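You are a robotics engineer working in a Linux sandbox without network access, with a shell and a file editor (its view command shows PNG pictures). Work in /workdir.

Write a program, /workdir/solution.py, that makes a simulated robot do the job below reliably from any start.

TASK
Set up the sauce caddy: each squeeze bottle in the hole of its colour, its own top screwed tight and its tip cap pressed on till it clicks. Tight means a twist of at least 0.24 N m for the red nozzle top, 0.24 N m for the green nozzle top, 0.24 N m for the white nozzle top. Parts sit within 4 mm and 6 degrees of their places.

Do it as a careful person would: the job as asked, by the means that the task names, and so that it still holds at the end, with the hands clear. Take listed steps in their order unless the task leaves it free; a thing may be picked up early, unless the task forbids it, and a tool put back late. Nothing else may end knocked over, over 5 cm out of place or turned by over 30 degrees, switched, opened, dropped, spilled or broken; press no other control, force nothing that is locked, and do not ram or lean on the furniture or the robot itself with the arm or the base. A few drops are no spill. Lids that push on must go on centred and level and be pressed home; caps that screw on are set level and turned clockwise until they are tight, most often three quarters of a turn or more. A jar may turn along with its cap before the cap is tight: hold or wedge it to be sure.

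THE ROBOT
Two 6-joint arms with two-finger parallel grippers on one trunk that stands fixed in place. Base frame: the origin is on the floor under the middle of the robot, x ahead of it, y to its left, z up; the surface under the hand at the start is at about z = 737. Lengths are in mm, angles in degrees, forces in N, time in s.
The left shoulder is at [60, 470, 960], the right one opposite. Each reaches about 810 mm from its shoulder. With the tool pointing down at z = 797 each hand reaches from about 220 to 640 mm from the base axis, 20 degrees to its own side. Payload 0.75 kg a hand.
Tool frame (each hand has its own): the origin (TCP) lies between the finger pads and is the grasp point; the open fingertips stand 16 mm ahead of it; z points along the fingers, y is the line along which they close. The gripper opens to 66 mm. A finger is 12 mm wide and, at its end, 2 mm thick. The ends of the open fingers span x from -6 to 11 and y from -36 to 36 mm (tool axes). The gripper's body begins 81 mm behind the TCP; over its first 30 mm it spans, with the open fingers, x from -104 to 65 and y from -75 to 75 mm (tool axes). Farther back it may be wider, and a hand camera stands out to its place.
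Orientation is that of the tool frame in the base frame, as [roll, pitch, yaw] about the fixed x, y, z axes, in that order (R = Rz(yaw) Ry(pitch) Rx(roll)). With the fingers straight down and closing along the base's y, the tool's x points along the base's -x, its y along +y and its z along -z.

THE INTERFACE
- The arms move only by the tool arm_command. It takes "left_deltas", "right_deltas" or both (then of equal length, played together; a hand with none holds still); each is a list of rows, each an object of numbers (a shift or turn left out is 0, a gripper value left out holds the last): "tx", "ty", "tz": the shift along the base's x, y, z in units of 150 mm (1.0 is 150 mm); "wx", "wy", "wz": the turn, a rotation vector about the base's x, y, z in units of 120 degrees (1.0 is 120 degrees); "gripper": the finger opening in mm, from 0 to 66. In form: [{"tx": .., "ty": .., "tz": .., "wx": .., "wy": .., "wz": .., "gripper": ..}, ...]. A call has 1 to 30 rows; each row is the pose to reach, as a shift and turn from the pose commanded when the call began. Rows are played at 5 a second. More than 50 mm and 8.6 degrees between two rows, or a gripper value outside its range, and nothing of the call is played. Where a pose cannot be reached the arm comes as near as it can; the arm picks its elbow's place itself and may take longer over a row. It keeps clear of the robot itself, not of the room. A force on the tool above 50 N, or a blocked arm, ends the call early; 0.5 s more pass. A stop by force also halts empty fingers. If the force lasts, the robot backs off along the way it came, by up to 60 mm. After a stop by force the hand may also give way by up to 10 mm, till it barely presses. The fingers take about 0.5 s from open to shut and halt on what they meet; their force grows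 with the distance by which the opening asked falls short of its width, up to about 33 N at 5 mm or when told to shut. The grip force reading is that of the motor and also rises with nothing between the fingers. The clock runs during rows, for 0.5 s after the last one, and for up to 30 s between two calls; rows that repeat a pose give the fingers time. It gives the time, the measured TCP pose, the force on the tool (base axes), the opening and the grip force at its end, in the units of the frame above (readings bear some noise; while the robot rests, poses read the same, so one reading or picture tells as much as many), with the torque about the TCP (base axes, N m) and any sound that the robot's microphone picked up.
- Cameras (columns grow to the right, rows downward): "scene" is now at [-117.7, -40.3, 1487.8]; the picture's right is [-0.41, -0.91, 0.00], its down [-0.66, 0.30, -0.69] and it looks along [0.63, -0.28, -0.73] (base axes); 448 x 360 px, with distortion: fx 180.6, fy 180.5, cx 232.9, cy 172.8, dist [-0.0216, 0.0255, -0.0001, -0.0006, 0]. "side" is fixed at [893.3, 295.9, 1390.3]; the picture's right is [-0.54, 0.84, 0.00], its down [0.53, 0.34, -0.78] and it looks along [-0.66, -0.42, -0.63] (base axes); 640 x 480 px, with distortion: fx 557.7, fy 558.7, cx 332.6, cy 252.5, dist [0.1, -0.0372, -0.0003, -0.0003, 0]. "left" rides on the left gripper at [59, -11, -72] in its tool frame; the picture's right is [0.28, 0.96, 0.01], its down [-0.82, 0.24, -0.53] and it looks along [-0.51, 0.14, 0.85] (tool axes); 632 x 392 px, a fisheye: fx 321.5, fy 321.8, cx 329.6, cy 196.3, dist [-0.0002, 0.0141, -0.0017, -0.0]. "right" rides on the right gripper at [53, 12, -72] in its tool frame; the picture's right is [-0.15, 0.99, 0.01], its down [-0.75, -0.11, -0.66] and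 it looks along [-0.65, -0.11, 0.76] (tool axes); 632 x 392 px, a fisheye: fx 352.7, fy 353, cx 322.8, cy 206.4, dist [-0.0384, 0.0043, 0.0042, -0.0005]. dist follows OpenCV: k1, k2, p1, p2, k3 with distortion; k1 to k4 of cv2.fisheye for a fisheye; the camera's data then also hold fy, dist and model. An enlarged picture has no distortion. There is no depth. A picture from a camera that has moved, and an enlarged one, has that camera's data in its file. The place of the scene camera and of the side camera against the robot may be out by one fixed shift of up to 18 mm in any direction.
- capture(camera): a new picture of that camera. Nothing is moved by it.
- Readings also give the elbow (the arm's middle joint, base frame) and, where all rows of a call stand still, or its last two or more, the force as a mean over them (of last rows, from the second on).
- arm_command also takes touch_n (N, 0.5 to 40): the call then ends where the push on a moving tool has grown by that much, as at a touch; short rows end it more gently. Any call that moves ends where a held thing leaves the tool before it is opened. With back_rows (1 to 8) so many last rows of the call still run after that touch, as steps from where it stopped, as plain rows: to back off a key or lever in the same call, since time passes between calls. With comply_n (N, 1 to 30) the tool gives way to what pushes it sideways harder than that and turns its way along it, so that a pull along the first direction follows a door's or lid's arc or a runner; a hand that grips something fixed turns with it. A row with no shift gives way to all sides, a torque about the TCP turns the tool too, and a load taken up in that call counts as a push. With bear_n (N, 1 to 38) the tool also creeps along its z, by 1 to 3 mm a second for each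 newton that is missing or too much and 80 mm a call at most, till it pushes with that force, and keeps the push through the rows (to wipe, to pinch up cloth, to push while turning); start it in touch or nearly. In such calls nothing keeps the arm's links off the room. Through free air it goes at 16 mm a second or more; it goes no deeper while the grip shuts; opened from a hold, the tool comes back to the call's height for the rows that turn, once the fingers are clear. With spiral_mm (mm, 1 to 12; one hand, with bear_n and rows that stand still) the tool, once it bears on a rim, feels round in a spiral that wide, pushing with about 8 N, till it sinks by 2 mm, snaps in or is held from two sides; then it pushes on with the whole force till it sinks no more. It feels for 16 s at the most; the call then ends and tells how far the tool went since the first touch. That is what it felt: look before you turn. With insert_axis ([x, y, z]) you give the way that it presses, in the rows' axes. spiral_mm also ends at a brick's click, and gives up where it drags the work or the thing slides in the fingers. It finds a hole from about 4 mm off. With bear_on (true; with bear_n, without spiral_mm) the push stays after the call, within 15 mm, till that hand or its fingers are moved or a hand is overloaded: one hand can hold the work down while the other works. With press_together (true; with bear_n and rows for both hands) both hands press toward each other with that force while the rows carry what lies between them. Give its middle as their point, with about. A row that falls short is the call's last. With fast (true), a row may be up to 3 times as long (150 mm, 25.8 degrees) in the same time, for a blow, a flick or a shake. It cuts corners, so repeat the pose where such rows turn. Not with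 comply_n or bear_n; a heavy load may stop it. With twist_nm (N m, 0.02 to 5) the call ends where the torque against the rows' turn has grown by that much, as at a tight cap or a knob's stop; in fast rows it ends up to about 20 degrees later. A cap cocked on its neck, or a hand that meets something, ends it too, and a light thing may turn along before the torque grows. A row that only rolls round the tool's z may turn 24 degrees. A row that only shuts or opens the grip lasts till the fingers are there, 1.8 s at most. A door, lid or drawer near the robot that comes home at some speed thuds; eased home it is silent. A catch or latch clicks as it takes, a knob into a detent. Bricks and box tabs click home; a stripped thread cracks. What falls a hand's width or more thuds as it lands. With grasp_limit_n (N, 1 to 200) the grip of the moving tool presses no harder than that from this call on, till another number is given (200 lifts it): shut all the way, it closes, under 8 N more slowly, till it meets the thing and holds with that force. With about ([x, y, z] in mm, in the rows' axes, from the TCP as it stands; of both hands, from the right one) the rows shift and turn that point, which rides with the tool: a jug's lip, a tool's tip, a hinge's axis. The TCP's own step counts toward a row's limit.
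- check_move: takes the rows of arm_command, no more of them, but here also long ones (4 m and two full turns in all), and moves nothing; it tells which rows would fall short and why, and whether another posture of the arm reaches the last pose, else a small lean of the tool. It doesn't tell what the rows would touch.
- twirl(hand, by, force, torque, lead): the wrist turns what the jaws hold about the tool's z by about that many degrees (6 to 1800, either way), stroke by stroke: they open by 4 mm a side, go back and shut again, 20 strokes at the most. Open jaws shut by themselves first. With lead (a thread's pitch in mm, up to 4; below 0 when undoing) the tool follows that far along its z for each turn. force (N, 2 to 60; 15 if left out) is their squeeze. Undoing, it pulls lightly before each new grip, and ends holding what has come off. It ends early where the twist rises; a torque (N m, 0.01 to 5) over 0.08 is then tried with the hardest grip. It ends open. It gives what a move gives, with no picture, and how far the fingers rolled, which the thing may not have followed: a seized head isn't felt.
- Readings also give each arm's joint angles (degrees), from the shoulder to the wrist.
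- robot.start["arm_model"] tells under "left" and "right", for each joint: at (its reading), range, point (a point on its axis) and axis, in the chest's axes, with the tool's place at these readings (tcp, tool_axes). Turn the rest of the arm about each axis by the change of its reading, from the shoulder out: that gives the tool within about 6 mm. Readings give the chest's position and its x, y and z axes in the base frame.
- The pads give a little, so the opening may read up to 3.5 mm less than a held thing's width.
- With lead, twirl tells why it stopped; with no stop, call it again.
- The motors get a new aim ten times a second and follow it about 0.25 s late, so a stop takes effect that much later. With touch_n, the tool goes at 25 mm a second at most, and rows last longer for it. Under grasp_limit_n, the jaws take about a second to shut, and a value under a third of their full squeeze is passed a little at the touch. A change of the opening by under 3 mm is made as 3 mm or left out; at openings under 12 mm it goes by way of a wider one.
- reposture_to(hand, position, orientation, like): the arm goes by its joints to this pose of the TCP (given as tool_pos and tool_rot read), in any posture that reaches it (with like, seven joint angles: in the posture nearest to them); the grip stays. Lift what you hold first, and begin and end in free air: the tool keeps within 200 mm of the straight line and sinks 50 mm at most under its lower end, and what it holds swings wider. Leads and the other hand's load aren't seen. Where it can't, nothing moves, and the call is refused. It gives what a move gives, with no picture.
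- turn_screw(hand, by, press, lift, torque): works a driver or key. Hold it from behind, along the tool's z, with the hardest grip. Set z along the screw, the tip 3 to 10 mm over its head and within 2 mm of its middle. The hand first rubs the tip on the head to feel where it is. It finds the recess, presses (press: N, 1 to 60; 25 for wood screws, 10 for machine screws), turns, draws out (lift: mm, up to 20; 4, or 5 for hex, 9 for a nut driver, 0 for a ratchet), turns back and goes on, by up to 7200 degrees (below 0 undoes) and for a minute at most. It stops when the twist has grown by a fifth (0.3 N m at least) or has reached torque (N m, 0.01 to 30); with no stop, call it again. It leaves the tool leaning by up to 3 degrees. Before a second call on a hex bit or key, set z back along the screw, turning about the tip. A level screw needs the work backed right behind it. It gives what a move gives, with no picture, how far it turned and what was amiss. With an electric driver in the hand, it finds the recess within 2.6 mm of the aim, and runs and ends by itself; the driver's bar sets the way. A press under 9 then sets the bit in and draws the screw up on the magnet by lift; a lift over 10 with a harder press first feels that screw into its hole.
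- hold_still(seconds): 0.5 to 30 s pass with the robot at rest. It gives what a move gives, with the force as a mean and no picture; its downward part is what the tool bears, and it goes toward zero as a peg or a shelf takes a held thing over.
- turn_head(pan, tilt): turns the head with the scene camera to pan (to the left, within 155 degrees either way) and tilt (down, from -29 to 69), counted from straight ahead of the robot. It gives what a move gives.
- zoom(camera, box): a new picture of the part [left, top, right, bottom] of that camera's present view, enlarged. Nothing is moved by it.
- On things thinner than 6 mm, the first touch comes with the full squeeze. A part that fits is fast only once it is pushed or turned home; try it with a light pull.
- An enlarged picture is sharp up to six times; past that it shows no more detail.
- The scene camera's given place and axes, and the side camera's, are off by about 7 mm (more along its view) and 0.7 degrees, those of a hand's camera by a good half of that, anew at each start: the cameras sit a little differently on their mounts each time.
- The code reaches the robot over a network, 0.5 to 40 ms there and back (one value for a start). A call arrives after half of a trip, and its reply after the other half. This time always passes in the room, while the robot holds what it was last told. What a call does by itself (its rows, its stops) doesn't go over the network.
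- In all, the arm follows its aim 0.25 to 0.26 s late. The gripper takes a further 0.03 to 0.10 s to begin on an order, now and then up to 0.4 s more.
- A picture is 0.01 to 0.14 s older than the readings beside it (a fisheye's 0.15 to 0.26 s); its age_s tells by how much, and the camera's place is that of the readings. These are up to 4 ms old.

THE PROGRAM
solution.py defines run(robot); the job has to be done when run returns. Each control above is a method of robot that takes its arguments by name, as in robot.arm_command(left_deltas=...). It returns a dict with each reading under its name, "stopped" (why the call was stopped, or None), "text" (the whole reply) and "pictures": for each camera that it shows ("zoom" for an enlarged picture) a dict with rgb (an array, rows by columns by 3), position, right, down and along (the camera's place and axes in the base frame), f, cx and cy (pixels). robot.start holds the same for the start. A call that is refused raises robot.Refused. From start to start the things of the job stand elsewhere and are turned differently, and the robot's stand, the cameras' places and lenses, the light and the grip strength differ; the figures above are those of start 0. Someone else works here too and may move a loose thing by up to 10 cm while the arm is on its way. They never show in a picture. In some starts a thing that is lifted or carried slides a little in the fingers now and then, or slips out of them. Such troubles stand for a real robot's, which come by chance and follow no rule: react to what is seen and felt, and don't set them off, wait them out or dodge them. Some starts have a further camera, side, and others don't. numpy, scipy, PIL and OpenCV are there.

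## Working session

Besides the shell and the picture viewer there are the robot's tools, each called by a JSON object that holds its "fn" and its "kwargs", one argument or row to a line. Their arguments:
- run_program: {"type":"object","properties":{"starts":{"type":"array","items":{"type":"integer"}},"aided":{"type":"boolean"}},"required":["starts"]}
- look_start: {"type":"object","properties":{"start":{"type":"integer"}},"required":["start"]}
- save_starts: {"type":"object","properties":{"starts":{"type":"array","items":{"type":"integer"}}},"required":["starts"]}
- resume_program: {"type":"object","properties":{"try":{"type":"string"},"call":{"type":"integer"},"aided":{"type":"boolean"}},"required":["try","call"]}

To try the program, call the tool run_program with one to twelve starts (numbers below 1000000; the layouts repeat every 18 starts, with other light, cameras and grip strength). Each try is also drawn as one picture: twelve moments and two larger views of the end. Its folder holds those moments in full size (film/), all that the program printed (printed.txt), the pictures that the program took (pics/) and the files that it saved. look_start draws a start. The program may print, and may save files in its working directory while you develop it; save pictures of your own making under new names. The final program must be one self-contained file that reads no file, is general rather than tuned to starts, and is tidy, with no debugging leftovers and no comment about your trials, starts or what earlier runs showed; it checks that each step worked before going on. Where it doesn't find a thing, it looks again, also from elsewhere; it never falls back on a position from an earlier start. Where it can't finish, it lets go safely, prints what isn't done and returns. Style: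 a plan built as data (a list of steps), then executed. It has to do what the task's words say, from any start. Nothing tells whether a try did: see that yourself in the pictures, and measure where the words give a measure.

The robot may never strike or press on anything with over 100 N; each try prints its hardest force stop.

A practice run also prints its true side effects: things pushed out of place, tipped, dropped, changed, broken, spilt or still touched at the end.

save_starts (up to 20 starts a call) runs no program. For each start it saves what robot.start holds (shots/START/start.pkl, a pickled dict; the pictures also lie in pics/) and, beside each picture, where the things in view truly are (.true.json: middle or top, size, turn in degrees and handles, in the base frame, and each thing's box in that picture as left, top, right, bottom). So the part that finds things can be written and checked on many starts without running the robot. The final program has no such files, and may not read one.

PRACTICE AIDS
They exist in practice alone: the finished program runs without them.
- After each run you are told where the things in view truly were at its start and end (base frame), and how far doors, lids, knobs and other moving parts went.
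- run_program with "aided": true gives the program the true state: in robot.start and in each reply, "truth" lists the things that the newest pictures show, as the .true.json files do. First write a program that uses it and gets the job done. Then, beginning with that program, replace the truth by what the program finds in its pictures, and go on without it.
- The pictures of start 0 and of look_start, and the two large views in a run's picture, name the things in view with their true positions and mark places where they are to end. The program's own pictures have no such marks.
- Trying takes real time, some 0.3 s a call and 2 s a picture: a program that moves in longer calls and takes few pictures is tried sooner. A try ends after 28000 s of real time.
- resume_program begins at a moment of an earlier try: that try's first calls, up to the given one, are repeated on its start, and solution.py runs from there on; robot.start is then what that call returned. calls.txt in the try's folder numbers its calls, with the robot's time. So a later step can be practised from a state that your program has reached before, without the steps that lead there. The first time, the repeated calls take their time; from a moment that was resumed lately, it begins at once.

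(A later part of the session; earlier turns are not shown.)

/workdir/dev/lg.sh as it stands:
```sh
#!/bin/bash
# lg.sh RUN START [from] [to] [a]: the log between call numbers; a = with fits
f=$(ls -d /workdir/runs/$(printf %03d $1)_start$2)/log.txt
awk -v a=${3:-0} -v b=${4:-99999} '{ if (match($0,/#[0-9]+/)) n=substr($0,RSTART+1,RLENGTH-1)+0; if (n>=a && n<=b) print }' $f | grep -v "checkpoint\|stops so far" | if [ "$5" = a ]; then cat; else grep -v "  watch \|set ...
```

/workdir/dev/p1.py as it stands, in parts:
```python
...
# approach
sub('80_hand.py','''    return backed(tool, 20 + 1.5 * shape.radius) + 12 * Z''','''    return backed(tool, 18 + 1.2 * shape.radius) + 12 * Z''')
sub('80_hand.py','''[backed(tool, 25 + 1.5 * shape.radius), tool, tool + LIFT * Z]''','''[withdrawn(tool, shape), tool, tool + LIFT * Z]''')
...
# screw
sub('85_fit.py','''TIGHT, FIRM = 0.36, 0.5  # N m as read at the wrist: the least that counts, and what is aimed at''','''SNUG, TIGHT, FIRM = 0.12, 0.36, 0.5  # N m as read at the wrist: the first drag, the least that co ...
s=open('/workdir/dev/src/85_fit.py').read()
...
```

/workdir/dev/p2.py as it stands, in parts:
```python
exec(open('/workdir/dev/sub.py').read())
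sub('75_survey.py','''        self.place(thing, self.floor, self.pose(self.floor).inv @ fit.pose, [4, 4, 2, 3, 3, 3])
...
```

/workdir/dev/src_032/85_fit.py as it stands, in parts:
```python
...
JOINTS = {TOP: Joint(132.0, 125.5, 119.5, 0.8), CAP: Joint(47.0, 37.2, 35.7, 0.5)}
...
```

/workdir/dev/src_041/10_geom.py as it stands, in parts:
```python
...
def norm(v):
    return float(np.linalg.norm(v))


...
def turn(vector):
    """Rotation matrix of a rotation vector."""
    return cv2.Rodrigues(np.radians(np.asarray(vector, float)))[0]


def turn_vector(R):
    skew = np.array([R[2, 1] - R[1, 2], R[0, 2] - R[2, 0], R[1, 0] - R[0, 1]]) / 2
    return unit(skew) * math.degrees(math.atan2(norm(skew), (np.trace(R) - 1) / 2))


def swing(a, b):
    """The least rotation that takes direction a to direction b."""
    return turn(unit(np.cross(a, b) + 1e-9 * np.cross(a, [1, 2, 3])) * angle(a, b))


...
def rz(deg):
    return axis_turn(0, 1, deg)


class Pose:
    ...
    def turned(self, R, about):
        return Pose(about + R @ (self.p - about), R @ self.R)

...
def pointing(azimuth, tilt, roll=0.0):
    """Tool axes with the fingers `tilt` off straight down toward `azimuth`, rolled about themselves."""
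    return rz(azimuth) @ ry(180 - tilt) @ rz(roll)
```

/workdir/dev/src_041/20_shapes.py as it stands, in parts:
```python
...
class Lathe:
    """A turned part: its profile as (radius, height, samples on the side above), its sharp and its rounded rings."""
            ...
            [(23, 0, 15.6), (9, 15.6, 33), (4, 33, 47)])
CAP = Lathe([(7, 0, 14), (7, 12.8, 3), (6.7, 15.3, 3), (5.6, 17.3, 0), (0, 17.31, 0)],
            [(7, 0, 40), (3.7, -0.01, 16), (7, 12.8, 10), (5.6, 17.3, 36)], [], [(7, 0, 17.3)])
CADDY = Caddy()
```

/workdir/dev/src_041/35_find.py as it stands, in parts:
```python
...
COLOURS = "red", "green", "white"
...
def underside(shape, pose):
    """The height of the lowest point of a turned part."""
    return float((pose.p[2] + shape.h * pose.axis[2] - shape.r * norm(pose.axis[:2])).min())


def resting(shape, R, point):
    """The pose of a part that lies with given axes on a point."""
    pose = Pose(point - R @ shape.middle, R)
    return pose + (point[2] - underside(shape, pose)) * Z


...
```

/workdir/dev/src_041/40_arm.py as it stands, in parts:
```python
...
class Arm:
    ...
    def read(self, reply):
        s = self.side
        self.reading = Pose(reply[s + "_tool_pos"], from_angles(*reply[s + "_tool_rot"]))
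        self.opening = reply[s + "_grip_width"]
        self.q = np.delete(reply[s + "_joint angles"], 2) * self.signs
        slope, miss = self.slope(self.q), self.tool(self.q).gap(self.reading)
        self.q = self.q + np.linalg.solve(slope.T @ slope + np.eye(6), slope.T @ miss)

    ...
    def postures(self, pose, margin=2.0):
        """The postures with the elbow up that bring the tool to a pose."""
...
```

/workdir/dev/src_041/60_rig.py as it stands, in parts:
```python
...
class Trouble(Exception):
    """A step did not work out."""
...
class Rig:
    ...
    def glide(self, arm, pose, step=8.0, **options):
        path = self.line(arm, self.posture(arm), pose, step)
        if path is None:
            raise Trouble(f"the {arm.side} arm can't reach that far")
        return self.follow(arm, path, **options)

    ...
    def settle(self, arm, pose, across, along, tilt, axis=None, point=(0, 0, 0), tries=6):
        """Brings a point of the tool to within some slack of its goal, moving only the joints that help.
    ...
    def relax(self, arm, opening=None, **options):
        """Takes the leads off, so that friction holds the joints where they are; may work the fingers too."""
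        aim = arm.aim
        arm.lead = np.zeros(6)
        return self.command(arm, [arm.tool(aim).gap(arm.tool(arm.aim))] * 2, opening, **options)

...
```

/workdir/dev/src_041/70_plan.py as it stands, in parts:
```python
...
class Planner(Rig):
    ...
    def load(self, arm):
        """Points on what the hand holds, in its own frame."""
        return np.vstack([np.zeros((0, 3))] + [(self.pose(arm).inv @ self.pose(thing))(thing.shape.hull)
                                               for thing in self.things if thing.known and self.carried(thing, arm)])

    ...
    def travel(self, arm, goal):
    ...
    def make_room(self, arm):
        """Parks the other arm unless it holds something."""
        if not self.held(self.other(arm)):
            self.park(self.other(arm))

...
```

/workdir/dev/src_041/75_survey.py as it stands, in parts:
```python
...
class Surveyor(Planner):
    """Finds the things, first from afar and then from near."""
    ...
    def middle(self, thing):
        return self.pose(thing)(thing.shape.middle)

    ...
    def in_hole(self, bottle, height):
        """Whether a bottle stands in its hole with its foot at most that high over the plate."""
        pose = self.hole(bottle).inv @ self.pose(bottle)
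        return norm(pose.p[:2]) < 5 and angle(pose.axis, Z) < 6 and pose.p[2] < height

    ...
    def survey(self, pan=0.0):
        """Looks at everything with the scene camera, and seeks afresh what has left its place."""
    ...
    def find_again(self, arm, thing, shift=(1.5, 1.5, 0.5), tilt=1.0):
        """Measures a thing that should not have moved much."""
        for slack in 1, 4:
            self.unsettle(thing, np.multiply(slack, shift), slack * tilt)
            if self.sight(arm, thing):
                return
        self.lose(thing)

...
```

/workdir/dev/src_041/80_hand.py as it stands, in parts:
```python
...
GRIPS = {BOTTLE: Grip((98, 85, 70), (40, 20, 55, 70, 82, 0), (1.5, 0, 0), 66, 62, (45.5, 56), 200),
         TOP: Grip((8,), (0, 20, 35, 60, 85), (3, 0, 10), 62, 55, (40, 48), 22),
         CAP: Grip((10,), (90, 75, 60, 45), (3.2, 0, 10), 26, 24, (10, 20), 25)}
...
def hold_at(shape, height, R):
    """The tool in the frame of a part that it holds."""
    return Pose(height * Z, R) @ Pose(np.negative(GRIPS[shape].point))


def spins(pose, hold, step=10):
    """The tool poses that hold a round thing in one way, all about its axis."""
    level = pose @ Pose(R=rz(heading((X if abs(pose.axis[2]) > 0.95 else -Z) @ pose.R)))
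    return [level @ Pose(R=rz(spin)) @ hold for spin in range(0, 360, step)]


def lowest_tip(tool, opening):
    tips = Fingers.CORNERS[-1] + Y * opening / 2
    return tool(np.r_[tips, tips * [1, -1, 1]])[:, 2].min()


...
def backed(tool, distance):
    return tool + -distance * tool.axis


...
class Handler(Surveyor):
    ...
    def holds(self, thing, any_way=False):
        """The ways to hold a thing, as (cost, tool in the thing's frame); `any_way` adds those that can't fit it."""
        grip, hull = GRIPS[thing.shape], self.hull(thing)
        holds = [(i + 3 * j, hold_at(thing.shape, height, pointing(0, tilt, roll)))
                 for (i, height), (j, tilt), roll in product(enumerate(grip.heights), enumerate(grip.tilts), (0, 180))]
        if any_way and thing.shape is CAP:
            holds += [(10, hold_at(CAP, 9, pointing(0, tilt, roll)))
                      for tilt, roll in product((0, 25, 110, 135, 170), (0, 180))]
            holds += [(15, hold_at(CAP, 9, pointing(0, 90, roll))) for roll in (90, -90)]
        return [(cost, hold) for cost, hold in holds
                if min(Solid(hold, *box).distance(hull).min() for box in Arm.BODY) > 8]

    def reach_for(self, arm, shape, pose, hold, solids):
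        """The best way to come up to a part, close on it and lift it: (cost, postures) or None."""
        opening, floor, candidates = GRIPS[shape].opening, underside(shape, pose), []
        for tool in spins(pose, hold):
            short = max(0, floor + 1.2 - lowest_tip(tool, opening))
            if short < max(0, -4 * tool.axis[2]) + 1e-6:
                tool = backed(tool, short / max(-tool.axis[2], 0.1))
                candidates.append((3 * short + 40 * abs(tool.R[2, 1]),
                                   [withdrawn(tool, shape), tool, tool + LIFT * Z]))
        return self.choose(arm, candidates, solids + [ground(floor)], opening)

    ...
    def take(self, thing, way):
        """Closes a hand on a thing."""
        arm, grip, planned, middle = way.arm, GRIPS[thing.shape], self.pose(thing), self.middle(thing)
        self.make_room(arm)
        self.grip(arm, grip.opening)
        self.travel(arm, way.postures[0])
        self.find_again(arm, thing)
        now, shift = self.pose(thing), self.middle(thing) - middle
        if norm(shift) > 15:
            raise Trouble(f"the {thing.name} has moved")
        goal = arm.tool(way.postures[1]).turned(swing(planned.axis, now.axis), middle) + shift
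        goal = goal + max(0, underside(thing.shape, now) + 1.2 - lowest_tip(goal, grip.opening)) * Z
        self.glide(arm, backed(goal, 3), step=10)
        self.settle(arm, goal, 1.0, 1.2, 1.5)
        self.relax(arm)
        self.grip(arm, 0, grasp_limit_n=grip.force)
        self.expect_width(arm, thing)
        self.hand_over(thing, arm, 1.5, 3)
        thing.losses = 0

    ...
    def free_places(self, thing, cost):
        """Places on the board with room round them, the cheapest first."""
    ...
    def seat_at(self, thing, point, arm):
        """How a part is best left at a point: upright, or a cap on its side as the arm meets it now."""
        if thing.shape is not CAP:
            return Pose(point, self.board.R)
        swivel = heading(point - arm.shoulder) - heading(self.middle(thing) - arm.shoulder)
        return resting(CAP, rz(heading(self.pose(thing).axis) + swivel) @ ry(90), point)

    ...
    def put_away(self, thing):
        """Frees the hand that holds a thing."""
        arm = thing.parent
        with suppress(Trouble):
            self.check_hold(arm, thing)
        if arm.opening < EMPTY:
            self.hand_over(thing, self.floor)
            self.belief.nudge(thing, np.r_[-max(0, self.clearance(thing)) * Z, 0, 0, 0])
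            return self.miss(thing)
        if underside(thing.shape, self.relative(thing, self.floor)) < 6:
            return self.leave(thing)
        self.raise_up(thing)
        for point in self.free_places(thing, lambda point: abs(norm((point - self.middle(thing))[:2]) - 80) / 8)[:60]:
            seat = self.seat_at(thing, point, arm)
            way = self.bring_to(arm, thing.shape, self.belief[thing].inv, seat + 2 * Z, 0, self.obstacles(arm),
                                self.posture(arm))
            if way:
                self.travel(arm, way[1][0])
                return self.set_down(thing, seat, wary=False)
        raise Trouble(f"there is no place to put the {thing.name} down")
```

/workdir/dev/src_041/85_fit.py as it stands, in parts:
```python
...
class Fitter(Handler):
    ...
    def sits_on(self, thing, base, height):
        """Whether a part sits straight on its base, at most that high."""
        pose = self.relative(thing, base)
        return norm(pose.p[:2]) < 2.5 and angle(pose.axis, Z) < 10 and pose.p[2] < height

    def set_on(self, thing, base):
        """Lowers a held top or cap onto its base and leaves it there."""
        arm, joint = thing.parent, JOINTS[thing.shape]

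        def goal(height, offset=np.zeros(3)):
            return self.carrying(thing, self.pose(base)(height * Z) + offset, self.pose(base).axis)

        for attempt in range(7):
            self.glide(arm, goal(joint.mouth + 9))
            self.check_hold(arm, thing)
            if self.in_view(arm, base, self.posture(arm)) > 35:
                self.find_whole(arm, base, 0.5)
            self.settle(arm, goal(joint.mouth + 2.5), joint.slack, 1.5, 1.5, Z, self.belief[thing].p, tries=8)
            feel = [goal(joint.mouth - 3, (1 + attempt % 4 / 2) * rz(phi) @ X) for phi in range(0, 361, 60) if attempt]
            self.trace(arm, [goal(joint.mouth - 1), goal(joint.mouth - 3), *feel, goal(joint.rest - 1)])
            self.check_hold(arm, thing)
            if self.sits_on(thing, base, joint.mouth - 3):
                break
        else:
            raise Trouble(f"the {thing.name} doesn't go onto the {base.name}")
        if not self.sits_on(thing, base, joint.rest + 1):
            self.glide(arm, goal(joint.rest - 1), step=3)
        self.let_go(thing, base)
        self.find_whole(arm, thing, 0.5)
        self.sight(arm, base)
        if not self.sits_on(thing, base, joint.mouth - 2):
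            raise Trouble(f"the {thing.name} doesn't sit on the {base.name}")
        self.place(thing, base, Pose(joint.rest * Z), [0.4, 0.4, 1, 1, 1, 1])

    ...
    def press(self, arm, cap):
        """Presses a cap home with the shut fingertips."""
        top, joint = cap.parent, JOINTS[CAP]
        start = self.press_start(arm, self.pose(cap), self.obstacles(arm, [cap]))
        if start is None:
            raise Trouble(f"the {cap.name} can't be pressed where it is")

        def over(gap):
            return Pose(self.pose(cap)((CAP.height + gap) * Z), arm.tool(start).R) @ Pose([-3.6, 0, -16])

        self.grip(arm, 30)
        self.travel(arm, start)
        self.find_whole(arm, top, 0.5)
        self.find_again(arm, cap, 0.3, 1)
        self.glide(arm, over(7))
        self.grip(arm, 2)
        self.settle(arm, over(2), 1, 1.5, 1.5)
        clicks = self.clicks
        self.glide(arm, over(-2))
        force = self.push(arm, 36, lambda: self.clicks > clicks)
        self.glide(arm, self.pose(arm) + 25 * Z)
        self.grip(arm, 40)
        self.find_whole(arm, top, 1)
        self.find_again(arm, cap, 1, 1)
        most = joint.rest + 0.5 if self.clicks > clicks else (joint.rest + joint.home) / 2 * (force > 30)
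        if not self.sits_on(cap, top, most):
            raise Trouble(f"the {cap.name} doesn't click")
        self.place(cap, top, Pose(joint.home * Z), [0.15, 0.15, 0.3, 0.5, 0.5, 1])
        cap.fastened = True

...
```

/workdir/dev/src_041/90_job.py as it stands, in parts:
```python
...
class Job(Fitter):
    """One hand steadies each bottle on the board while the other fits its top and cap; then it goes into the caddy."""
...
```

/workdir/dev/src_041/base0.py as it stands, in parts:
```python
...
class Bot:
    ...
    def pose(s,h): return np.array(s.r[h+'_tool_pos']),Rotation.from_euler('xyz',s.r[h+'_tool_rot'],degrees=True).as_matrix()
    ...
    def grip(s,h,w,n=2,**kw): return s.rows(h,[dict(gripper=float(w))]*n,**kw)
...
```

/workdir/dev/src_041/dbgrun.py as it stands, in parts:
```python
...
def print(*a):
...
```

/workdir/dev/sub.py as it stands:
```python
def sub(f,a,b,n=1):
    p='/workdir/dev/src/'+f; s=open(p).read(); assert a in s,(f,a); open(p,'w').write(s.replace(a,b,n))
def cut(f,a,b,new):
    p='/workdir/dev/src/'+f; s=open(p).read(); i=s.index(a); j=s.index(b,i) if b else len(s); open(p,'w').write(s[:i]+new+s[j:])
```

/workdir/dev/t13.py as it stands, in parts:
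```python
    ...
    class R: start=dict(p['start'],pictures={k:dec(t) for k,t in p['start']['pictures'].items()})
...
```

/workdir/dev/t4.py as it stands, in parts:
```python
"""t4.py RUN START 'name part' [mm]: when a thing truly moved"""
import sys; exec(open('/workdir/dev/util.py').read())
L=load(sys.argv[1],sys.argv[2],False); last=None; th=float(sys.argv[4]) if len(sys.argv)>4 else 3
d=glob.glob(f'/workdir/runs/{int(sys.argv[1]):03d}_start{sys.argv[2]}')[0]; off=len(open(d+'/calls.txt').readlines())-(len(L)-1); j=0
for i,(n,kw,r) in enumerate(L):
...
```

View /workdir/runs/042_start77/a.png

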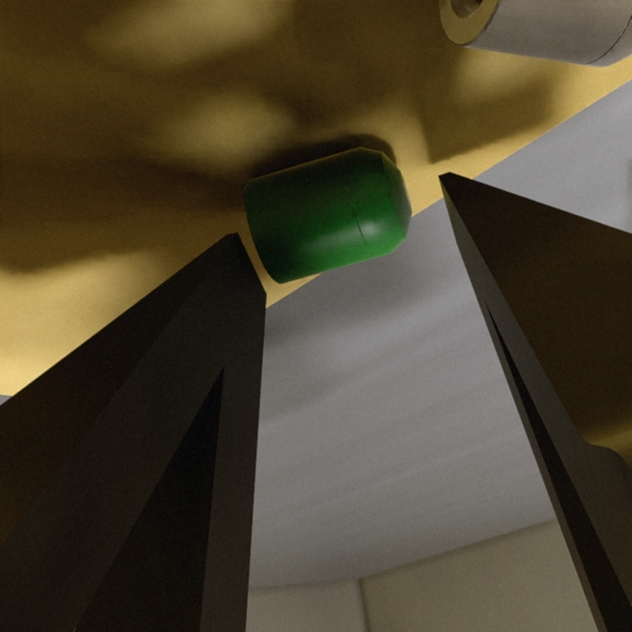

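```bash
cd /workdir && cat > dev/p3.py <<'EOF'
exec(open('/workdir/dev/sub.py').read())
sub('20_shapes.py','''CAP = Lathe([(7, 0, 14), (7, 12.8, 3), (6.7, 15.3, 3), (5.6, 17.3, 0), (0, 17.31, 0)],
            [(7, 0, 40), (3.7, -0.01, 16), (7, 12.8, 10), (5.6, 17.3, 36)], [], [(7, 0, 17.3)])''',
'''CAP = Lathe([(7, 0, 14), (7, 12.8, 3), (6.7, 15.3, 3), (5.6, 17.3, 3), (2.6, 18.6, 0), (0, 19, 0)],
            [(7, 0, 40), (3.7, -0.01, 16), (7, 12.8, 10), (5.6, 17.3, 36)], [], [(7, 0, 19)])''')
sub('80_hand.py','''def spins(pose''','''def opening_for(shape, hold):
    """How far the fingers open to go round a part, which they may meet at its ends."""
    return GRIPS[shape].opening + 7 * round(abs(hold.R[2, 1]))


def spins(pose''')
sub('80_hand.py','''hold_at(CAP, 9, pointing(0, 90, roll))''','''hold_at(CAP, 9.5, pointing(0, 90, roll))''')
sub('80_hand.py','''opening, floor, candidates = GRIPS[shape].opening, underside''','''opening, floor, candidates = opening_for(shape, hold), underside''')
sub('80_hand.py','''        arm, grip, planned, middle = way.arm, GRIPS[thing.shape], self.pose(thing), self.middle(thing)
        self.make_room(arm)
        self.grip(arm, grip.opening)
        self.travel(arm, way.postures[0])
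        self.find_again(arm, thing)
        now, shift = self.pose(thing), self.middle(thing) - middle
        if norm(shift) > 15:
            raise Trouble(f"the {thing.name} has moved")
        goal = arm.tool(way.postures[1]).turned(swing(planned.axis, now.axis), middle) + shift
        goal = goal + max(0, underside(thing.shape, now) + 1.2 - lowest_tip(goal, grip.opening)) * Z
        self.glide(arm, backed(goal, 3), step=10)
        self.settle(arm, goal, 1.0, 1.2, 1.5)
        self.relax(arm)
        self.grip(arm, 0, grasp_limit_n=grip.force)
''','''        arm, planned, middle = way.arm, self.pose(thing), self.middle(thing)
        opening = opening_for(thing.shape, planned.inv @ arm.tool(way.postures[1]))

        def goal():
            now, shift = self.pose(thing), self.middle(thing) - middle
            tool = arm.tool(way.postures[1]).turned(swing(planned.axis, now.axis), middle) + shift
            return tool + max(0, underside(thing.shape, now) + 1.2 - lowest_tip(tool, opening)) * Z

        self.make_room(arm)
        self.grip(arm, opening)
        self.travel(arm, way.postures[0])
        self.find_again(arm, thing)
        if norm(self.middle(thing) - middle) > 15:
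            raise Trouble(f"the {thing.name} has moved")
        self.glide(arm, backed(goal(), 3), step=10)
        if thing.shape is CAP:
            self.find_again(arm, thing, 1)
        self.settle(arm, goal(), 1.0, 1.2, 1.5)
        self.relax(arm)
        self.grip(arm, 0, grasp_limit_n=GRIPS[thing.shape].force)
''')
sub('80_hand.py','''        for point in self.free_places(thing, lambda point: abs(norm((point - self.middle(thing))[:2]) - 80) / 8)[:60]:
            seat = self.seat_at(thing, point, arm)
''','''        places = self.free_places(thing, lambda point: abs(norm((point - self.middle(thing))[:2]) - 80) / 8)[:50]
        steeper = turn_vector(swing(self.pose(arm).axis, -Z))
        for share, point in product((0, 0.35, 1), places):  # aslant, if the hand can't come low enough otherwise
            aslant = resting(thing.shape, turn(share * steeper) @ self.pose(thing).R, point)
            seat = aslant if share else self.seat_at(thing, point, arm)
''')
sub('85_fit.py','''norm(pose.p[:2]) < 2.5 and''','''norm(pose.p[:2]) < 5 and''')
sub('85_fit.py','''for attempt in range(7):''','''for tries in range(7):''')
sub('85_fit.py','''            feel = [goal(joint.mouth - 3, (1 + attempt % 4 / 2) * rz(phi) @ X) for phi in range(0, 361, 60) if attempt]
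''','''            circle = joint.slack * (2 + tries % 4) * rz(np.arange(0, 361, 60)) @ X
            feel = [goal(joint.mouth - 3, offset) for offset in circle if tries]
''')
sub('85_fit.py','''        top, joint = cap.parent, JOINTS[CAP]
        start = self.press''','''        top, joint, clicks = cap.parent, JOINTS[CAP], self.clicks
        start = self.press''')
sub('85_fit.py','''        self.glide(arm, over(7))
        self.grip(arm, 2)
        self.settle(arm, over(2), 1, 1.5, 1.5)
        clicks = self.clicks
        self.glide(arm, over(-2))
''','''        self.glide(arm, over(6))
        self.grip(arm, 2)
        self.settle(arm, over(1.5), 1, 1.5, 1.5)
        self.glide(arm, over(-3))
''')
EOF
python3 dev/p3.py && ls runs/041_start77 | grep ck_ | sort -t_ -k2 -n | head -4; grep -n "push F" runs/041_start7[0-2]/log.txt | cut -c1-140 | head -40; sed -n 1,40p dev/t13.py
```

```text
ck_10.txt
ck_72.txt
ck_125.txt
ck_151.txt
runs/041_start70/log.txt:315:      push F [8.1, 11.6, 5.0] d [-1.1 -0.9 -1.4 -0.1  0.1  0.1] w 1.7 other [0. 0. 0.] [-0.7, 1.4, -3.1]
runs/041_start70/log.txt:316:      push F [7.7, 10.0, 7.6] d [-1.2 -0.9 -1.8 -0.   0.1  0.1] w 1.9 other [ 0.   0.  -0.4] [-2.5, 2.1, -3.2]
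runs/041_start70/log.txt:317:      push F [5.7, 7.7, 7.6] d [-2.2 -1.8 -2.2 -0.1  0.4 -0. ] w 1.9 other [-0.6 -0.6 -0.8] [-1.7, 0.3, -4.5]
runs/041_start70/log.txt:318:      push F [7.7, 8.9, 8.7] d [-2.4 -2.1 -2.5 -0.1  0.4 -0. ] w 1.9 other [-0.8 -0.7 -1.1] [-1.0, 0.2, -4.0]
runs/041_start70/log.txt:319:      push F [7.3, 9.4, 11.0] d [-3.3 -2.3 -3.9 -0.2  0.8 -0.1] w 1.9 other [-1.7 -0.7 -2.5] [-0.9, -0.1, -4.2]
runs/041_start70/log.txt:320:      push F [9.4, 11.2, 14.8] d [-3.5 -2.5 -4.4 -0.2  0.8  0.1] w 1.9 other [-1.9 -0.7 -3. ] [-0.9, -1.3, -2.9
runs/041_start70/log.txt:321:      push F [3.8, 1.0, 11.9] d [-3.6 -2.5 -4.4 -0.1  1.  -0.1] w 1.9 other [-2.  -0.7 -3. ] [-2.1, 0.2, -3.7]
runs/041_start70/log.txt:322:      push F [2.6, 0.0, 13.7] d [-3.8 -2.7 -4.5  0.   1.2 -0.1] w 2.1 other [-2.  -0.8 -3. ] [-1.7, -0.2, -3.3]
runs/041_start70/log.txt:323:      push F [3.3, 1.1, 16.5] d [-4.1 -3.  -4.5  0.2  1.2 -0.2] w 2.1 other [-2.2 -0.9 -2.9] [-2.9, -0.5, -0.5]
runs/041_start70/log.txt:324:      push F [8.4, 8.2, 22.7] d [-4.4 -3.2 -4.6  0.2  1.4 -0.3] w 1.9 other [-2.3 -1.2 -3.2] [-2.5, 0.6, -4.2]
runs/041_start70/log.txt:325:      push F [5.3, 2.8, 21.3] d [-4.5 -3.2 -4.6  0.4  1.8 -0.4] w 2.1 other [-2.4 -1.3 -3.2] [-2.0, -0.1, -3.4]
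runs/041_start70/log.txt:327:      push F [10.8, 10.1, 27.7] d [-5.2 -3.8 -5.3  0.4  1.9 -0.2] w 2.1 other [-3.3 -1.3 -2.7] [-1.5, -1.1, -1.
runs/041_start70/log.txt:328:      push F [0.1, 0.2, -4.6] d [-0.5 -2.   1.8 -0.   0.1  0.2] w 1.7 other [-0.6 -0.2 -2. ] [-0.4, 1.9, -0.2]
runs/041_start70/log.txt:544:      push F [5.8, 6.2, 3.4] d [-0.7 -0.6 -0.6  0.8  0.1 -0. ] w 2.1 other [0. 0. 0.] [-0.6, 0.7, 0.7]
runs/041_start70/log.txt:545:      push F [7.7, 10.2, 6.8] d [-1.4 -1.5 -0.8  0.8  0.2 -0.1] w 2.1 other [-0.3 -0.1 -0.3] [-1.7, -0.1, 0.1]
runs/041_start70/log.txt:546:      push F [6.8, 8.1, 9.0] d [-1.8 -1.7 -0.9  0.8  0.3 -0.1] w 2.1 other [-0.6 -0.3 -0.3] [-1.0, -0.3, 0.7]
runs/041_start70/log.txt:547:      push F [5.3, 5.9, 8.3] d [-2.3 -1.8 -0.6  0.8  0.3 -0.1] w 2.1 other [-0.8 -0.4 -0.3] [-2.4, -0.4, 0.7]
runs/041_start70/log.txt:548:      push F [7.9, 8.8, 13.6] d [-2.7 -2.2 -0.7  0.9  0.4 -0.2] w 2.1 other [-0.9 -0.6 -0.3] [-1.0, -0.6, 0.3]
runs/041_start70/log.txt:549:      push F [5.7, 5.7, 13.2] d [-2.8 -2.3 -0.7  0.9  0.6 -0.3] w 2.1 other [-1.  -0.6 -0.4] [-1.9, 1.1, 0.5]
runs/041_start70/log.txt:550:      push F [6.1, 4.5, 16.3] d [-2.8 -2.3 -0.7  0.9  0.6 -0.3] w 2.1 other [-1.  -0.6 -0.4] [-1.0, -0.3, 0.5]
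runs/041_start70/log.txt:551:      push F [3.2, 2.8, 17.3] d [-3.4 -3.1 -1.   1.1  0.7 -0.4] w 2.1 other [-1.3 -0.8 -0.3] [-1.5, 0.4, -0.4]
runs/041_start70/log.txt:552:      push F [3.1, 0.7, 17.8] d [-3.4 -3.1 -1.   1.2  0.8 -0.5] w 2.1 other [-1.4 -0.8 -0.3] [-1.6, 0.3, 0.0]
runs/041_start70/log.txt:553:      push F [8.2, 6.0, 24.4] d [-3.5 -3.3 -1.2  1.2  0.9 -0.7] w 2.1 other [-1.4 -0.9 -0.3] [-1.4, 0.5, 0.9]
runs/041_start70/log.txt:555:      push F [3.2, 0.1, 21.6] d [-3.8 -3.5 -1.8  1.2  1.  -0.8] w 2.1 other [-2.2 -1.1 -0.3] [-1.5, -0.2, 0.5]
runs/041_start70/log.txt:556:      push F [-1.3, -3.3, -4.2] d [ 0.2 -2.5  1.9  0.9 -0.3 -0.3] w 2.1 other [-1.3 -1.1 -0.4] [-0.7, 0.9, 0.3]
runs/041_start70/log.txt:815:      push F [-2.2, -4.1, 13.9] d [ 0.3  0.1 -0.1  0.2 -0.1  0. ] w 1.7 other [ 0.  -0.1 -0.1] [0.6, 0.4, -0.1]
runs/041_start70/log.txt:816:      push F [4.3, 4.6, 19.9] d [-0.2 -0.2 -0.2  0.2 -0.1 -0.1] w 1.7 other [-0.2 -0.2 -0.2] [0.5, -0.3, 0.2]
runs/041_start70/log.txt:817:      push F [4.6, 4.0, 21.9] d [-0.5 -0.5 -0.3  0.3  0.  -0.2] w 1.7 other [-0.3 -0.2 -0.2] [0.7, -0.1, 0.3]
runs/041_start70/log.txt:818:      push F [5.7, 5.4, 26.1] d [-0.7 -0.4 -0.5  0.4 -0.  -0.2] w 1.7 other [-0.4 -0.2 -0.2] [1.3, -0.8, 0.4]
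runs/041_start70/log.txt:820:      push F [6.2, 5.2, 31.0] d [-1.3 -1.2 -1.5  0.5  0.2 -0.2] w 1.9 other [-0.4 -0.2 -0.3] [0.1, 0.2, 0.1]
runs/041_start70/log.txt:821:      push F [-2.9, -4.8, 7.7] d [-1.  -1.1 -1.3  0.2 -0.3 -0.1] w 1.9 other [-0.4 -0.2 -0.2] [1.3, -0.7, -0.1]
runs/041_start71/log.txt:256:      push F [-3.2, -3.5, 8.7] d [-0.2 -0.2 -0.2 -0.2 -0.1  0.1] w 1.9 other [-0.1  0.   0. ] [0.8, -2.6, 0.4]
runs/041_start71/log.txt:257:      push F [2.2, 5.4, 16.0] d [-0.1 -0.2 -0.2 -0.2 -0.1  0.1] w 1.9 other [-0.2  0.   0. ] [-0.2, -2.5, 0.1]
runs/041_start71/log.txt:258:      push F [-0.8, 1.2, 16.1] d [-0.2 -0.3 -0.3 -0.3 -0.2  0.2] w 1.9 other [-0.2 -0.1  0. ] [0.4, -2.8, -0.4]
runs/041_start71/log.txt:259:      push F [-3.6, -1.5, 17.5] d [-0.2 -0.4 -0.5 -0.5 -0.3  0.3] w 1.9 other [-0.3 -0.1  0. ] [1.0, -3.4, 0.6]
runs/041_start71/log.txt:260:      push F [1.2, 4.3, 21.2] d [-0.2 -0.4 -0.5 -0.5 -0.4  0.4] w 1.9 other [-0.3 -0.1  0. ] [0.6, -5.2, -0.1]
runs/041_start71/log.txt:261:      push F [0.0, 3.6, 24.2] d [-0.4 -0.5 -0.6 -0.6 -0.4  0.4] w 2.0 other [-0.4 -0.1  0. ] [0.9, -3.1, 0.2]
runs/041_start71/log.txt:263:      push F [0.8, 5.6, 31.2] d [-0.5 -0.9 -1.5 -0.5 -0.4  0.5] w 1.9 other [-0.5 -0.3  0. ] [1.0, -6.4, 0.0]
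runs/041_start71/log.txt:264:      push F [-0.2, 0.8, 8.1] d [-0.9 -0.6 -1.1 -0.6 -0.1  0.4] w 1.9 other [-0.9 -0.4  0. ] [-0.9, -1.0, 0.2]
runs/041_start71/log.txt:483:      push F [6.1, 10.3, 5.9] d [-0.1 -0.2 -0.1  0.2 -0.   0. ] w 1.5 other [-0.2 -0.1  0. ] [1.2, -1.2, -1.0]
"""t13.py K: caches surveyed jobs to /tmp/jobs; crops of true and best false white cap"""
import sys,os,glob,pickle,time
for _f in sorted(glob.glob('/workdir/dev/src/[1-9][0-9]_*.py')): exec(compile(open(_f).read(),_f,'exec'))
P=pickle.load(open('/workdir/dev/pans.pkl','rb')); os.makedirs('/tmp/jobs',exist_ok=True)
for S,p in sorted(P.items())[int(sys.argv[1])::2]:
    def dec(t): return dict(t,rgb=cv2.imdecode(t['rgb'],1)[...,::-1].copy())
    class R: start=dict(p['start'],pictures={k:dec(t) for k,t in p['start']['pictures'].items()})
    job=Job(R()); tiles=[View(dec(t)) for t in p['tiles']]; job.head.pose=tiles[0].pose; v=View.stitched(tiles); job.panorama=lambda *a: v
    f='/tmp/jobs/%d.pkl'%S
    if not os.path.exists(f):
        job.survey(); pickle.dump((job.board,job.camera(None),job.pose(job.floor),[job.pose(t) if t.known else None for t in job.things]),open(f,'wb'))
    board,v.pose,floor,poses=pickle.load(open(f,'rb'))
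    others=[(t.shape,q) for t,q in zip(job.things[:-1],poses) if q]; T=p['truth'].get('white tip cap')
    if not T: continue
    true=np.array(T['centre'])+poses[0]([0,0,33])-p['truth']['wooden sauce caddy']['centre']; res=[]
    for k in range(2):
        m,fit=find_part(v,CAP,'white',[90],board,others,[]); res.append((norm(fit.pose(CAP.middle)-true)>25,-m,fit)); others.append((Lathe([(14,-5,2),(14,22,0)],[(7,0,4)],[],[(14,-5,22)]),fit.pose))
    res.sort(key=lambda r:r[:2]); ims=[]
    for bad,m,fit in res:
        x,y=v.project(fit.pose(CAP.middle)); im=cv2.resize(cv2.getRectSubPix(v.rgb,(50,50),(x,y))[...,::-1],(100,100)); cv2.putText(im,'%d:%d'%(S,-100*m),(2,12),0,.45,(0,0,255) if bad else (255,0,0),1); ims.append(im)
    cv2.imwrite('/tmp/jobs/c%02d.png'%S,np.vstack(ims)); print('%2d'%S,'/'.join('%2d%s'%(-100*m,'!' if bad and not i else '') for i,(bad,m,f) in enumerate(res)),flush=True)
```

```bash
cd /workdir && cat > dev/t22.py <<'EOF'
"""t22.py SRC: survey on stored panoramas; merits and errors of the caps"""
import sys,os,glob,pickle,time
for _f in sorted(glob.glob('/workdir/dev/%s/[1-9][0-9]_*.py'%sys.argv[1])): exec(compile(open(_f).read(),_f,'exec'))
P=pickle.load(open('/workdir/dev/pans.pkl','rb')); M={}
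_seek=Surveyor.seek
def seek(s,v,t,l): M[t.name]=_seek(s,v,t,l); return M[t.name]
Surveyor.seek=seek
for S,p in sorted(P.items()):
    def dec(t): return dict(t,rgb=cv2.imdecode(t['rgb'],1)[...,::-1].copy())
    tiles=iter(p['tiles'])
    class R:
        start=dict(p['start'],pictures={k:dec(t) for k,t in p['start']['pictures'].items()})
        def turn_head(s,**k): return p['turn']
        def capture(s,**k): return dict(pictures=dict(scene=dec(p['cap'])))
        def zoom(s,**k): return dict(pictures=dict(zoom=dec(next(tiles))))
    if p['cap'] is None: continue
    job=Job(R()); job.survey(); off=job.pose(job.caddy)([0,0,33])-p['truth']['wooden sauce caddy']['centre']; out=[]
    for c in COLOURS:
        T=p['truth'].get(c+' tip cap'); t=job.kits[c].cap
        out.append('%2d/%3s'%(100*M[t.name],'-' if not(T and t.known) else '%d'%norm(job.middle(t)-off-T['centre'])))
    print('%2d'%S,*out,flush=True)
EOF
export OMP_NUM_THREADS=1 OPENBLAS_NUM_THREADS=1; (timeout 550 python3 dev/t22.py src_041 > /tmp/a.txt 2>&1 &) ; timeout 550 python3 dev/t22.py src > /tmp/b.txt 2>&1; sleep 5; paste /tmp/a.txt /tmp/b.txt
```

```text
 0 60/  3 65/  2 57/  2	 0 42/  2 46/  2 47/  3
 1 57/  4 78/  5 54/  1	 1 42/  3 68/  6 37/  0
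 2 64/  6 54/  4 39/  4	 2 48/  6 41/  4 30/  4
 3 61/  4 65/  2 59/  4	 3 48/  3 51/  2 53/  4
 4 71/ 12 63/ 11 47/ 10	 4 55/ 11 45/ 10 34/  9
 5 68/  5 60/  4 47/  4	 5 46/  3 44/  4 46/  5
 6 64/  1 78/  2 59/  1	 6 46/  2 63/  2 46/  0
 7 61/  2 60/  3 44/  2	 7 47/  3 46/  4 30/  2
 8 73/  6 75/  6 45/  4	 8 54/  6 60/  7 41/  5
 9 57/  3 55/  5 42/  5	 9 42/  3 37/  5 29/  3
10 57/  2 61/  2 45/  4	10 44/  2 53/  2 40/  5
11 72/  4 76/  4 51/  4	11 61/  5 62/  5 40/  4
12 63/  2 71/  3 40/  2	12 49/  2 53/  3 40/  2
13 66/  2 59/  4 57/  5	13 49/  5 48/  4 46/  4
14 77/  3 74/  2 62/  1	14 54/  3 56/  2 45/  2
15 74/  3 78/  2 52/  4	15 55/  3 62/  3 38/  4
16 55/  3 79/  4 39/  3	16 41/  4 65/  4 39/  4
17 53/ 16 75/ 11 58/ 12	17 39/ 16 56/ 12 51/ 12
20 58/  8 55/  2 46/  2	20 44/  7 40/  2 26/  9
22 61/  4 60/  4 56/  5	22 43/  4 40/  3 39/  5
23 66/  7 63/  6 46/  7	23 45/  5 46/  7 45/  8
```

```bash
cd /workdir && python3 - <<'EOF'
exec(open('/workdir/dev/sub.py').read())
sub('20_shapes.py','[], [(7, 0, 19)])','[], [(7, 0, 16.5), (6, 16.5, 19)])')
EOF
export OMP_NUM_THREADS=1 OPENBLAS_NUM_THREADS=1; (STARTS="5" timeout 500 dev/mockall.sh > /tmp/c.txt 2>&1 &) ; timeout 550 python3 dev/t22.py src > /tmp/b.txt 2>&1; paste /tmp/a.txt /tmp/b.txt; cat /tmp/c.txt
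```

```text
 0 60/  3 65/  2 57/  2	 0 59/  2 65/  2 57/  3
 1 57/  4 78/  5 54/  1	 1 57/  3 78/  6 53/  0
 2 64/  6 54/  4 39/  4	 2 66/  6 57/  4 40/  4
 3 61/  4 65/  2 59/  4	 3 61/  3 65/  2 60/  4
 4 71/ 12 63/ 11 47/ 10	 4 73/ 11 64/ 10 50/  9
 5 68/  5 60/  4 47/  4	 5 67/ 11 61/  4 48/  5
 6 64/  1 78/  2 59/  1	 6 64/  2 79/  2 59/  0
 7 61/  2 60/  3 44/  2	 7 60/  1 60/  2 45/  2
 8 73/  6 75/  6 45/  4	 8 73/  6 75/  7 45/  5
 9 57/  3 55/  5 42/  5	 9 57/  3 53/  5 42/  3
10 57/  2 61/  2 45/  4	10 60/  2 67/  2 48/  5
11 72/  4 76/  4 51/  4	11 73/  5 77/  5 52/  4
12 63/  2 71/  3 40/  2	12 63/  2 70/  1 39/  2
13 66/  2 59/  4 57/  5	13 65/  2 59/  4 57/  4
14 77/  3 74/  2 62/  1	14 79/  3 74/  2 61/  2
15 74/  3 78/  2 52/  4	15 75/  3 78/  3 51/  4
16 55/  3 79/  4 39/  3	16 57/  4 79/  4 42/  4
17 53/ 16 75/ 11 58/ 12	17 55/ 16 76/ 12 59/ 12
20 58/  8 55/  2 46/  2	20 63/  7 57/  2 47/  3
22 61/  4 60/  4 56/  5	22 62/  4 61/  4 59/  5
23 66/  7 63/  6 46/  7	23 67/  8 62/  7 49/  8
	24 58/  7 63/  5 61/  5
5  cpu 110s robot 1011s calls [570, 14] | shift green cap | shift white bottle | shift red cap | shift white top | shift white cap | all three bottles stand in the caddy, closed and capped
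```

```bash
cd /workdir && for r in "69 125 140" "69 505 516" "69 1225 1262" ; do echo "--- $r"; W=210 dev/lg.sh 41 $r | grep -v "^ v.* ok" | head -24; done; grep -n "stopped" runs/041_start69/log.txt | cut -c1-200 | head
```

```text
--- 69 125 140
 #133 t218 take -> width 51.2
 #135 t220 check_hold -> green bottle slid 1.4 mid [21.2 -0.4 23.4] ax [-0.63 0.02 -0.78] w51.2
 #136 arm_command stopped in row 5 (left hand): the held thing left the tool; the commanded pose is now the measured one ['stopped in row 5 (left hand): the held thing left the tool; the commanded pose is now t
== #136 t222 trouble: the left arm was held up on its way
--- 69 505 516
 #511 t716 take -> width 52.2
 #513 t717 check_hold -> green bottle slid 1.3 mid [22.1 0.1 25.3] ax [-0.62 -0.01 -0.78] w52.2
 #514 arm_command stopped in row 5 (right hand): the held thing left the tool; the commanded pose is now the measured one ['stopped in row 5 (right hand): the held thing left the tool; the commanded pose is now
== #514 t720 trouble: the right arm was held up on its way
--- 69 1225 1262
== #1236 t1680 put the green bottle into its hole
 #1236 t1680 shift green bottle
 #1236 t1680 take green bottle left c12 q[-50. 21. 123. 61. 46. -128.] tilt 40
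 #1246 t1704 take -> width 52.5
 #1248 t1706 check_hold -> green bottle slid 7.5 mid [2. -0.9 2.1] ax [-0.68 -0.03 -0.73] w52.0
 #1251 t1711 check_hold -> green bottle slid 6.2 mid [2.1 1.2 1.6] ax [-0.69 0.03 -0.72] w52.0
== #1252 t1714 trouble: something lies under the green bottle
 #1253 t1714 check_hold -> green bottle slid 6.2 mid [2.3 -0.3 -0.3] ax [-0.7 -0.02 -0.72] w52.0
115:  #136 arm_command stopped in row 5 (left hand): the held thing left the tool; the commanded pose is now the measured one ['stopped in row 5 (left hand): the held thing left the tool; the commande
361:  #514 arm_command stopped in row 5 (right hand): the held thing left the tool; the commanded pose is now the measured one ['stopped in row 5 (right hand): the held thing left the tool; the comman
```

```bash
cd /workdir && for r in "71 700 790" "74 850 900" ; do echo "--- $r"; W=170 dev/lg.sh 41 $r | grep -v "^ v.* ok" | head -36; done; python3 dev/t4.py 41 71 'wooden sauce caddy' 1.5
```

```text
--- 71 700 790
 #711 t960 take -> width 51.9
 #713 t962 check_hold -> red bottle slid 1.8 mid [27. -0.3 18.2] ax [-0.82 -0. -0.57] w51.9
 #718 t966 check_hold -> red bottle slid 0.9 mid [27.5 -0.2 18.6] ax [-0.82 -0. -0.58] w51.9
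 #721 t972 check_hold -> red bottle slid 0.4 mid [27.7 -0.2 18.7] ax [-0.82 -0. -0.57] w51.9
 #724 t977 check_hold -> red bottle slid 2.0 mid [27.8 -0.3 16.8] ax [-0.82 -0. -0.57] w51.2
 v133 #725 left caddy FAIL 0.00 n3 s-1.0 moved [0. 0. 0. 0. 0. 0.] d155 0.1s
 #728 t983 trace short by [-1.7 0.1 -12.6 1.2 0.9 0.2] F [-5.8, 7.4, 8.3] hole [1.5 3.5 -5.4] lean 1.6
 #729 t983 check_hold -> red bottle slid 8.3 mid [29. -0.3 16.1] ax [-0.85 -0. -0.53] w51.2
 #730 t987 let_go red bottle at [-77.5 17.6 28.6] lean 2.0 q[-55. 56. 54. 60. 24. -71.]
 v137 #737 left red bottle FAIL 0.48 n258 s7.8 moved [8.4 0.7 -5.6 7.2 2.9 10.7] d142 0.7s
== #739 t993 trouble: the red bottle doesn't stand in its hole
 v140 #753 scene caddy FAIL 0.28 n242 s-1.0 moved [-0.6 4.3 -0.3 0.1 -0. -0.1] d926 0.2s
 #753 t1006 seek -> caddy 0.00 False
 v142 #753 scene green bottle FAIL 0.77 n311 s9.4 moved [-10.2 10.6 -3.3 -0.3 -0.4 -2.1] d911 0.5s
 v143 #753 scene green bottle FAIL 0.78 n313 s7.5 moved [-9.4 9.8 -3.8 0.1 -0.4 2.8] d914 0.4s
 #753 t1006 seek -> green bottle 1.06 ('caddy', array([515., -151., 820.]), 'err [8.7 -8.2 0.3] tilt 0/0.2')
== #753 t1006 put the red bottle into its hole
 #753 t1006 take red bottle left c19 q[-48. 62. 33. 1. 40. 2.] tilt 45
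 v147 #759 left red bottle FAIL 0.54 n261 s5.8 moved [-6.2 -4.1 1.2 -3.3 7.4 -10.7] d143 0.7s
== #760 t1039 trouble: the red bottle has moved
 v149 #774 scene caddy FAIL 0.35 n237 s-1.0 moved [-9.9 1.3 -0.3 0. -0. 0.9] d920 0.2s
 #774 t1053 seek -> caddy 0.00 False
 v151 #774 scene green bottle FAIL 0.77 n310 s6.8 moved [-9.9 9.7 -2.6 -0.2 -0.9 -0.3] d912 0.4s
 v152 #774 scene green bottle FAIL 0.78 n313 s7.1 moved [-9.4 9.8 -3.9 0.1 -0.2 -2.8] d913 0.4s
 #774 t1053 seek -> green bottle 1.07 ('caddy', array([515., -151., 821.]), 'err [8.8 -8.1 0.5] tilt 0/0.2')
== #774 t1053 put the red bottle into its hole
 #774 t1053 take red bottle right c25 q[54. 61. 38. -51. 81. -85.] tilt 51
 #789 t1100 take -> width 50.3
--- 74 850 900
== #852 t1144 prepare the white top and cap
 #862 t1158 inspect -> white top [574. -288. 784.] ax [0. -0. 1.]
== #862 t1158 stand the white bottle at a work place
 #862 t1158 shift white cap
== #862 t1158 trouble: neither hand can get at the white cap
== #876 t1201 stand the white bottle at a work place
 #876 t1201 take white bottle left c9 q[8. 24. 109. -57. 46. 110.] tilt 40
 #889 t1224 take -> width 51.3
 #891 t1226 check_hold -> white bottle slid 2.4 mid [21.7 -0.5 23.4] ax [-0.63 0.01 -0.78] w51.3
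 #896 t1236 check_hold -> white bottle slid 1.0 mid [22.2 -0.5 23.5] ax [-0.63 0.01 -0.78] w51.3
 #899 t1241 let_go white bottle at [-90.1 -109.3 1. ] lean 0.4 q[-56. 49. 60. -39. 46. 63.]
#0-0 start [] [513.0, -151.0, 779.0] -100.0 0
#409-410 arm_command ['right_deltas'] [511.0, -152.0, 779.0] -100.0 0
#729-730 arm_command ['left_deltas'] [497.0, -143.0, 779.0] -96.0 0
#818-819 arm_command ['right_deltas'] [499.0, -143.0, 779.0] -97.0 0
```

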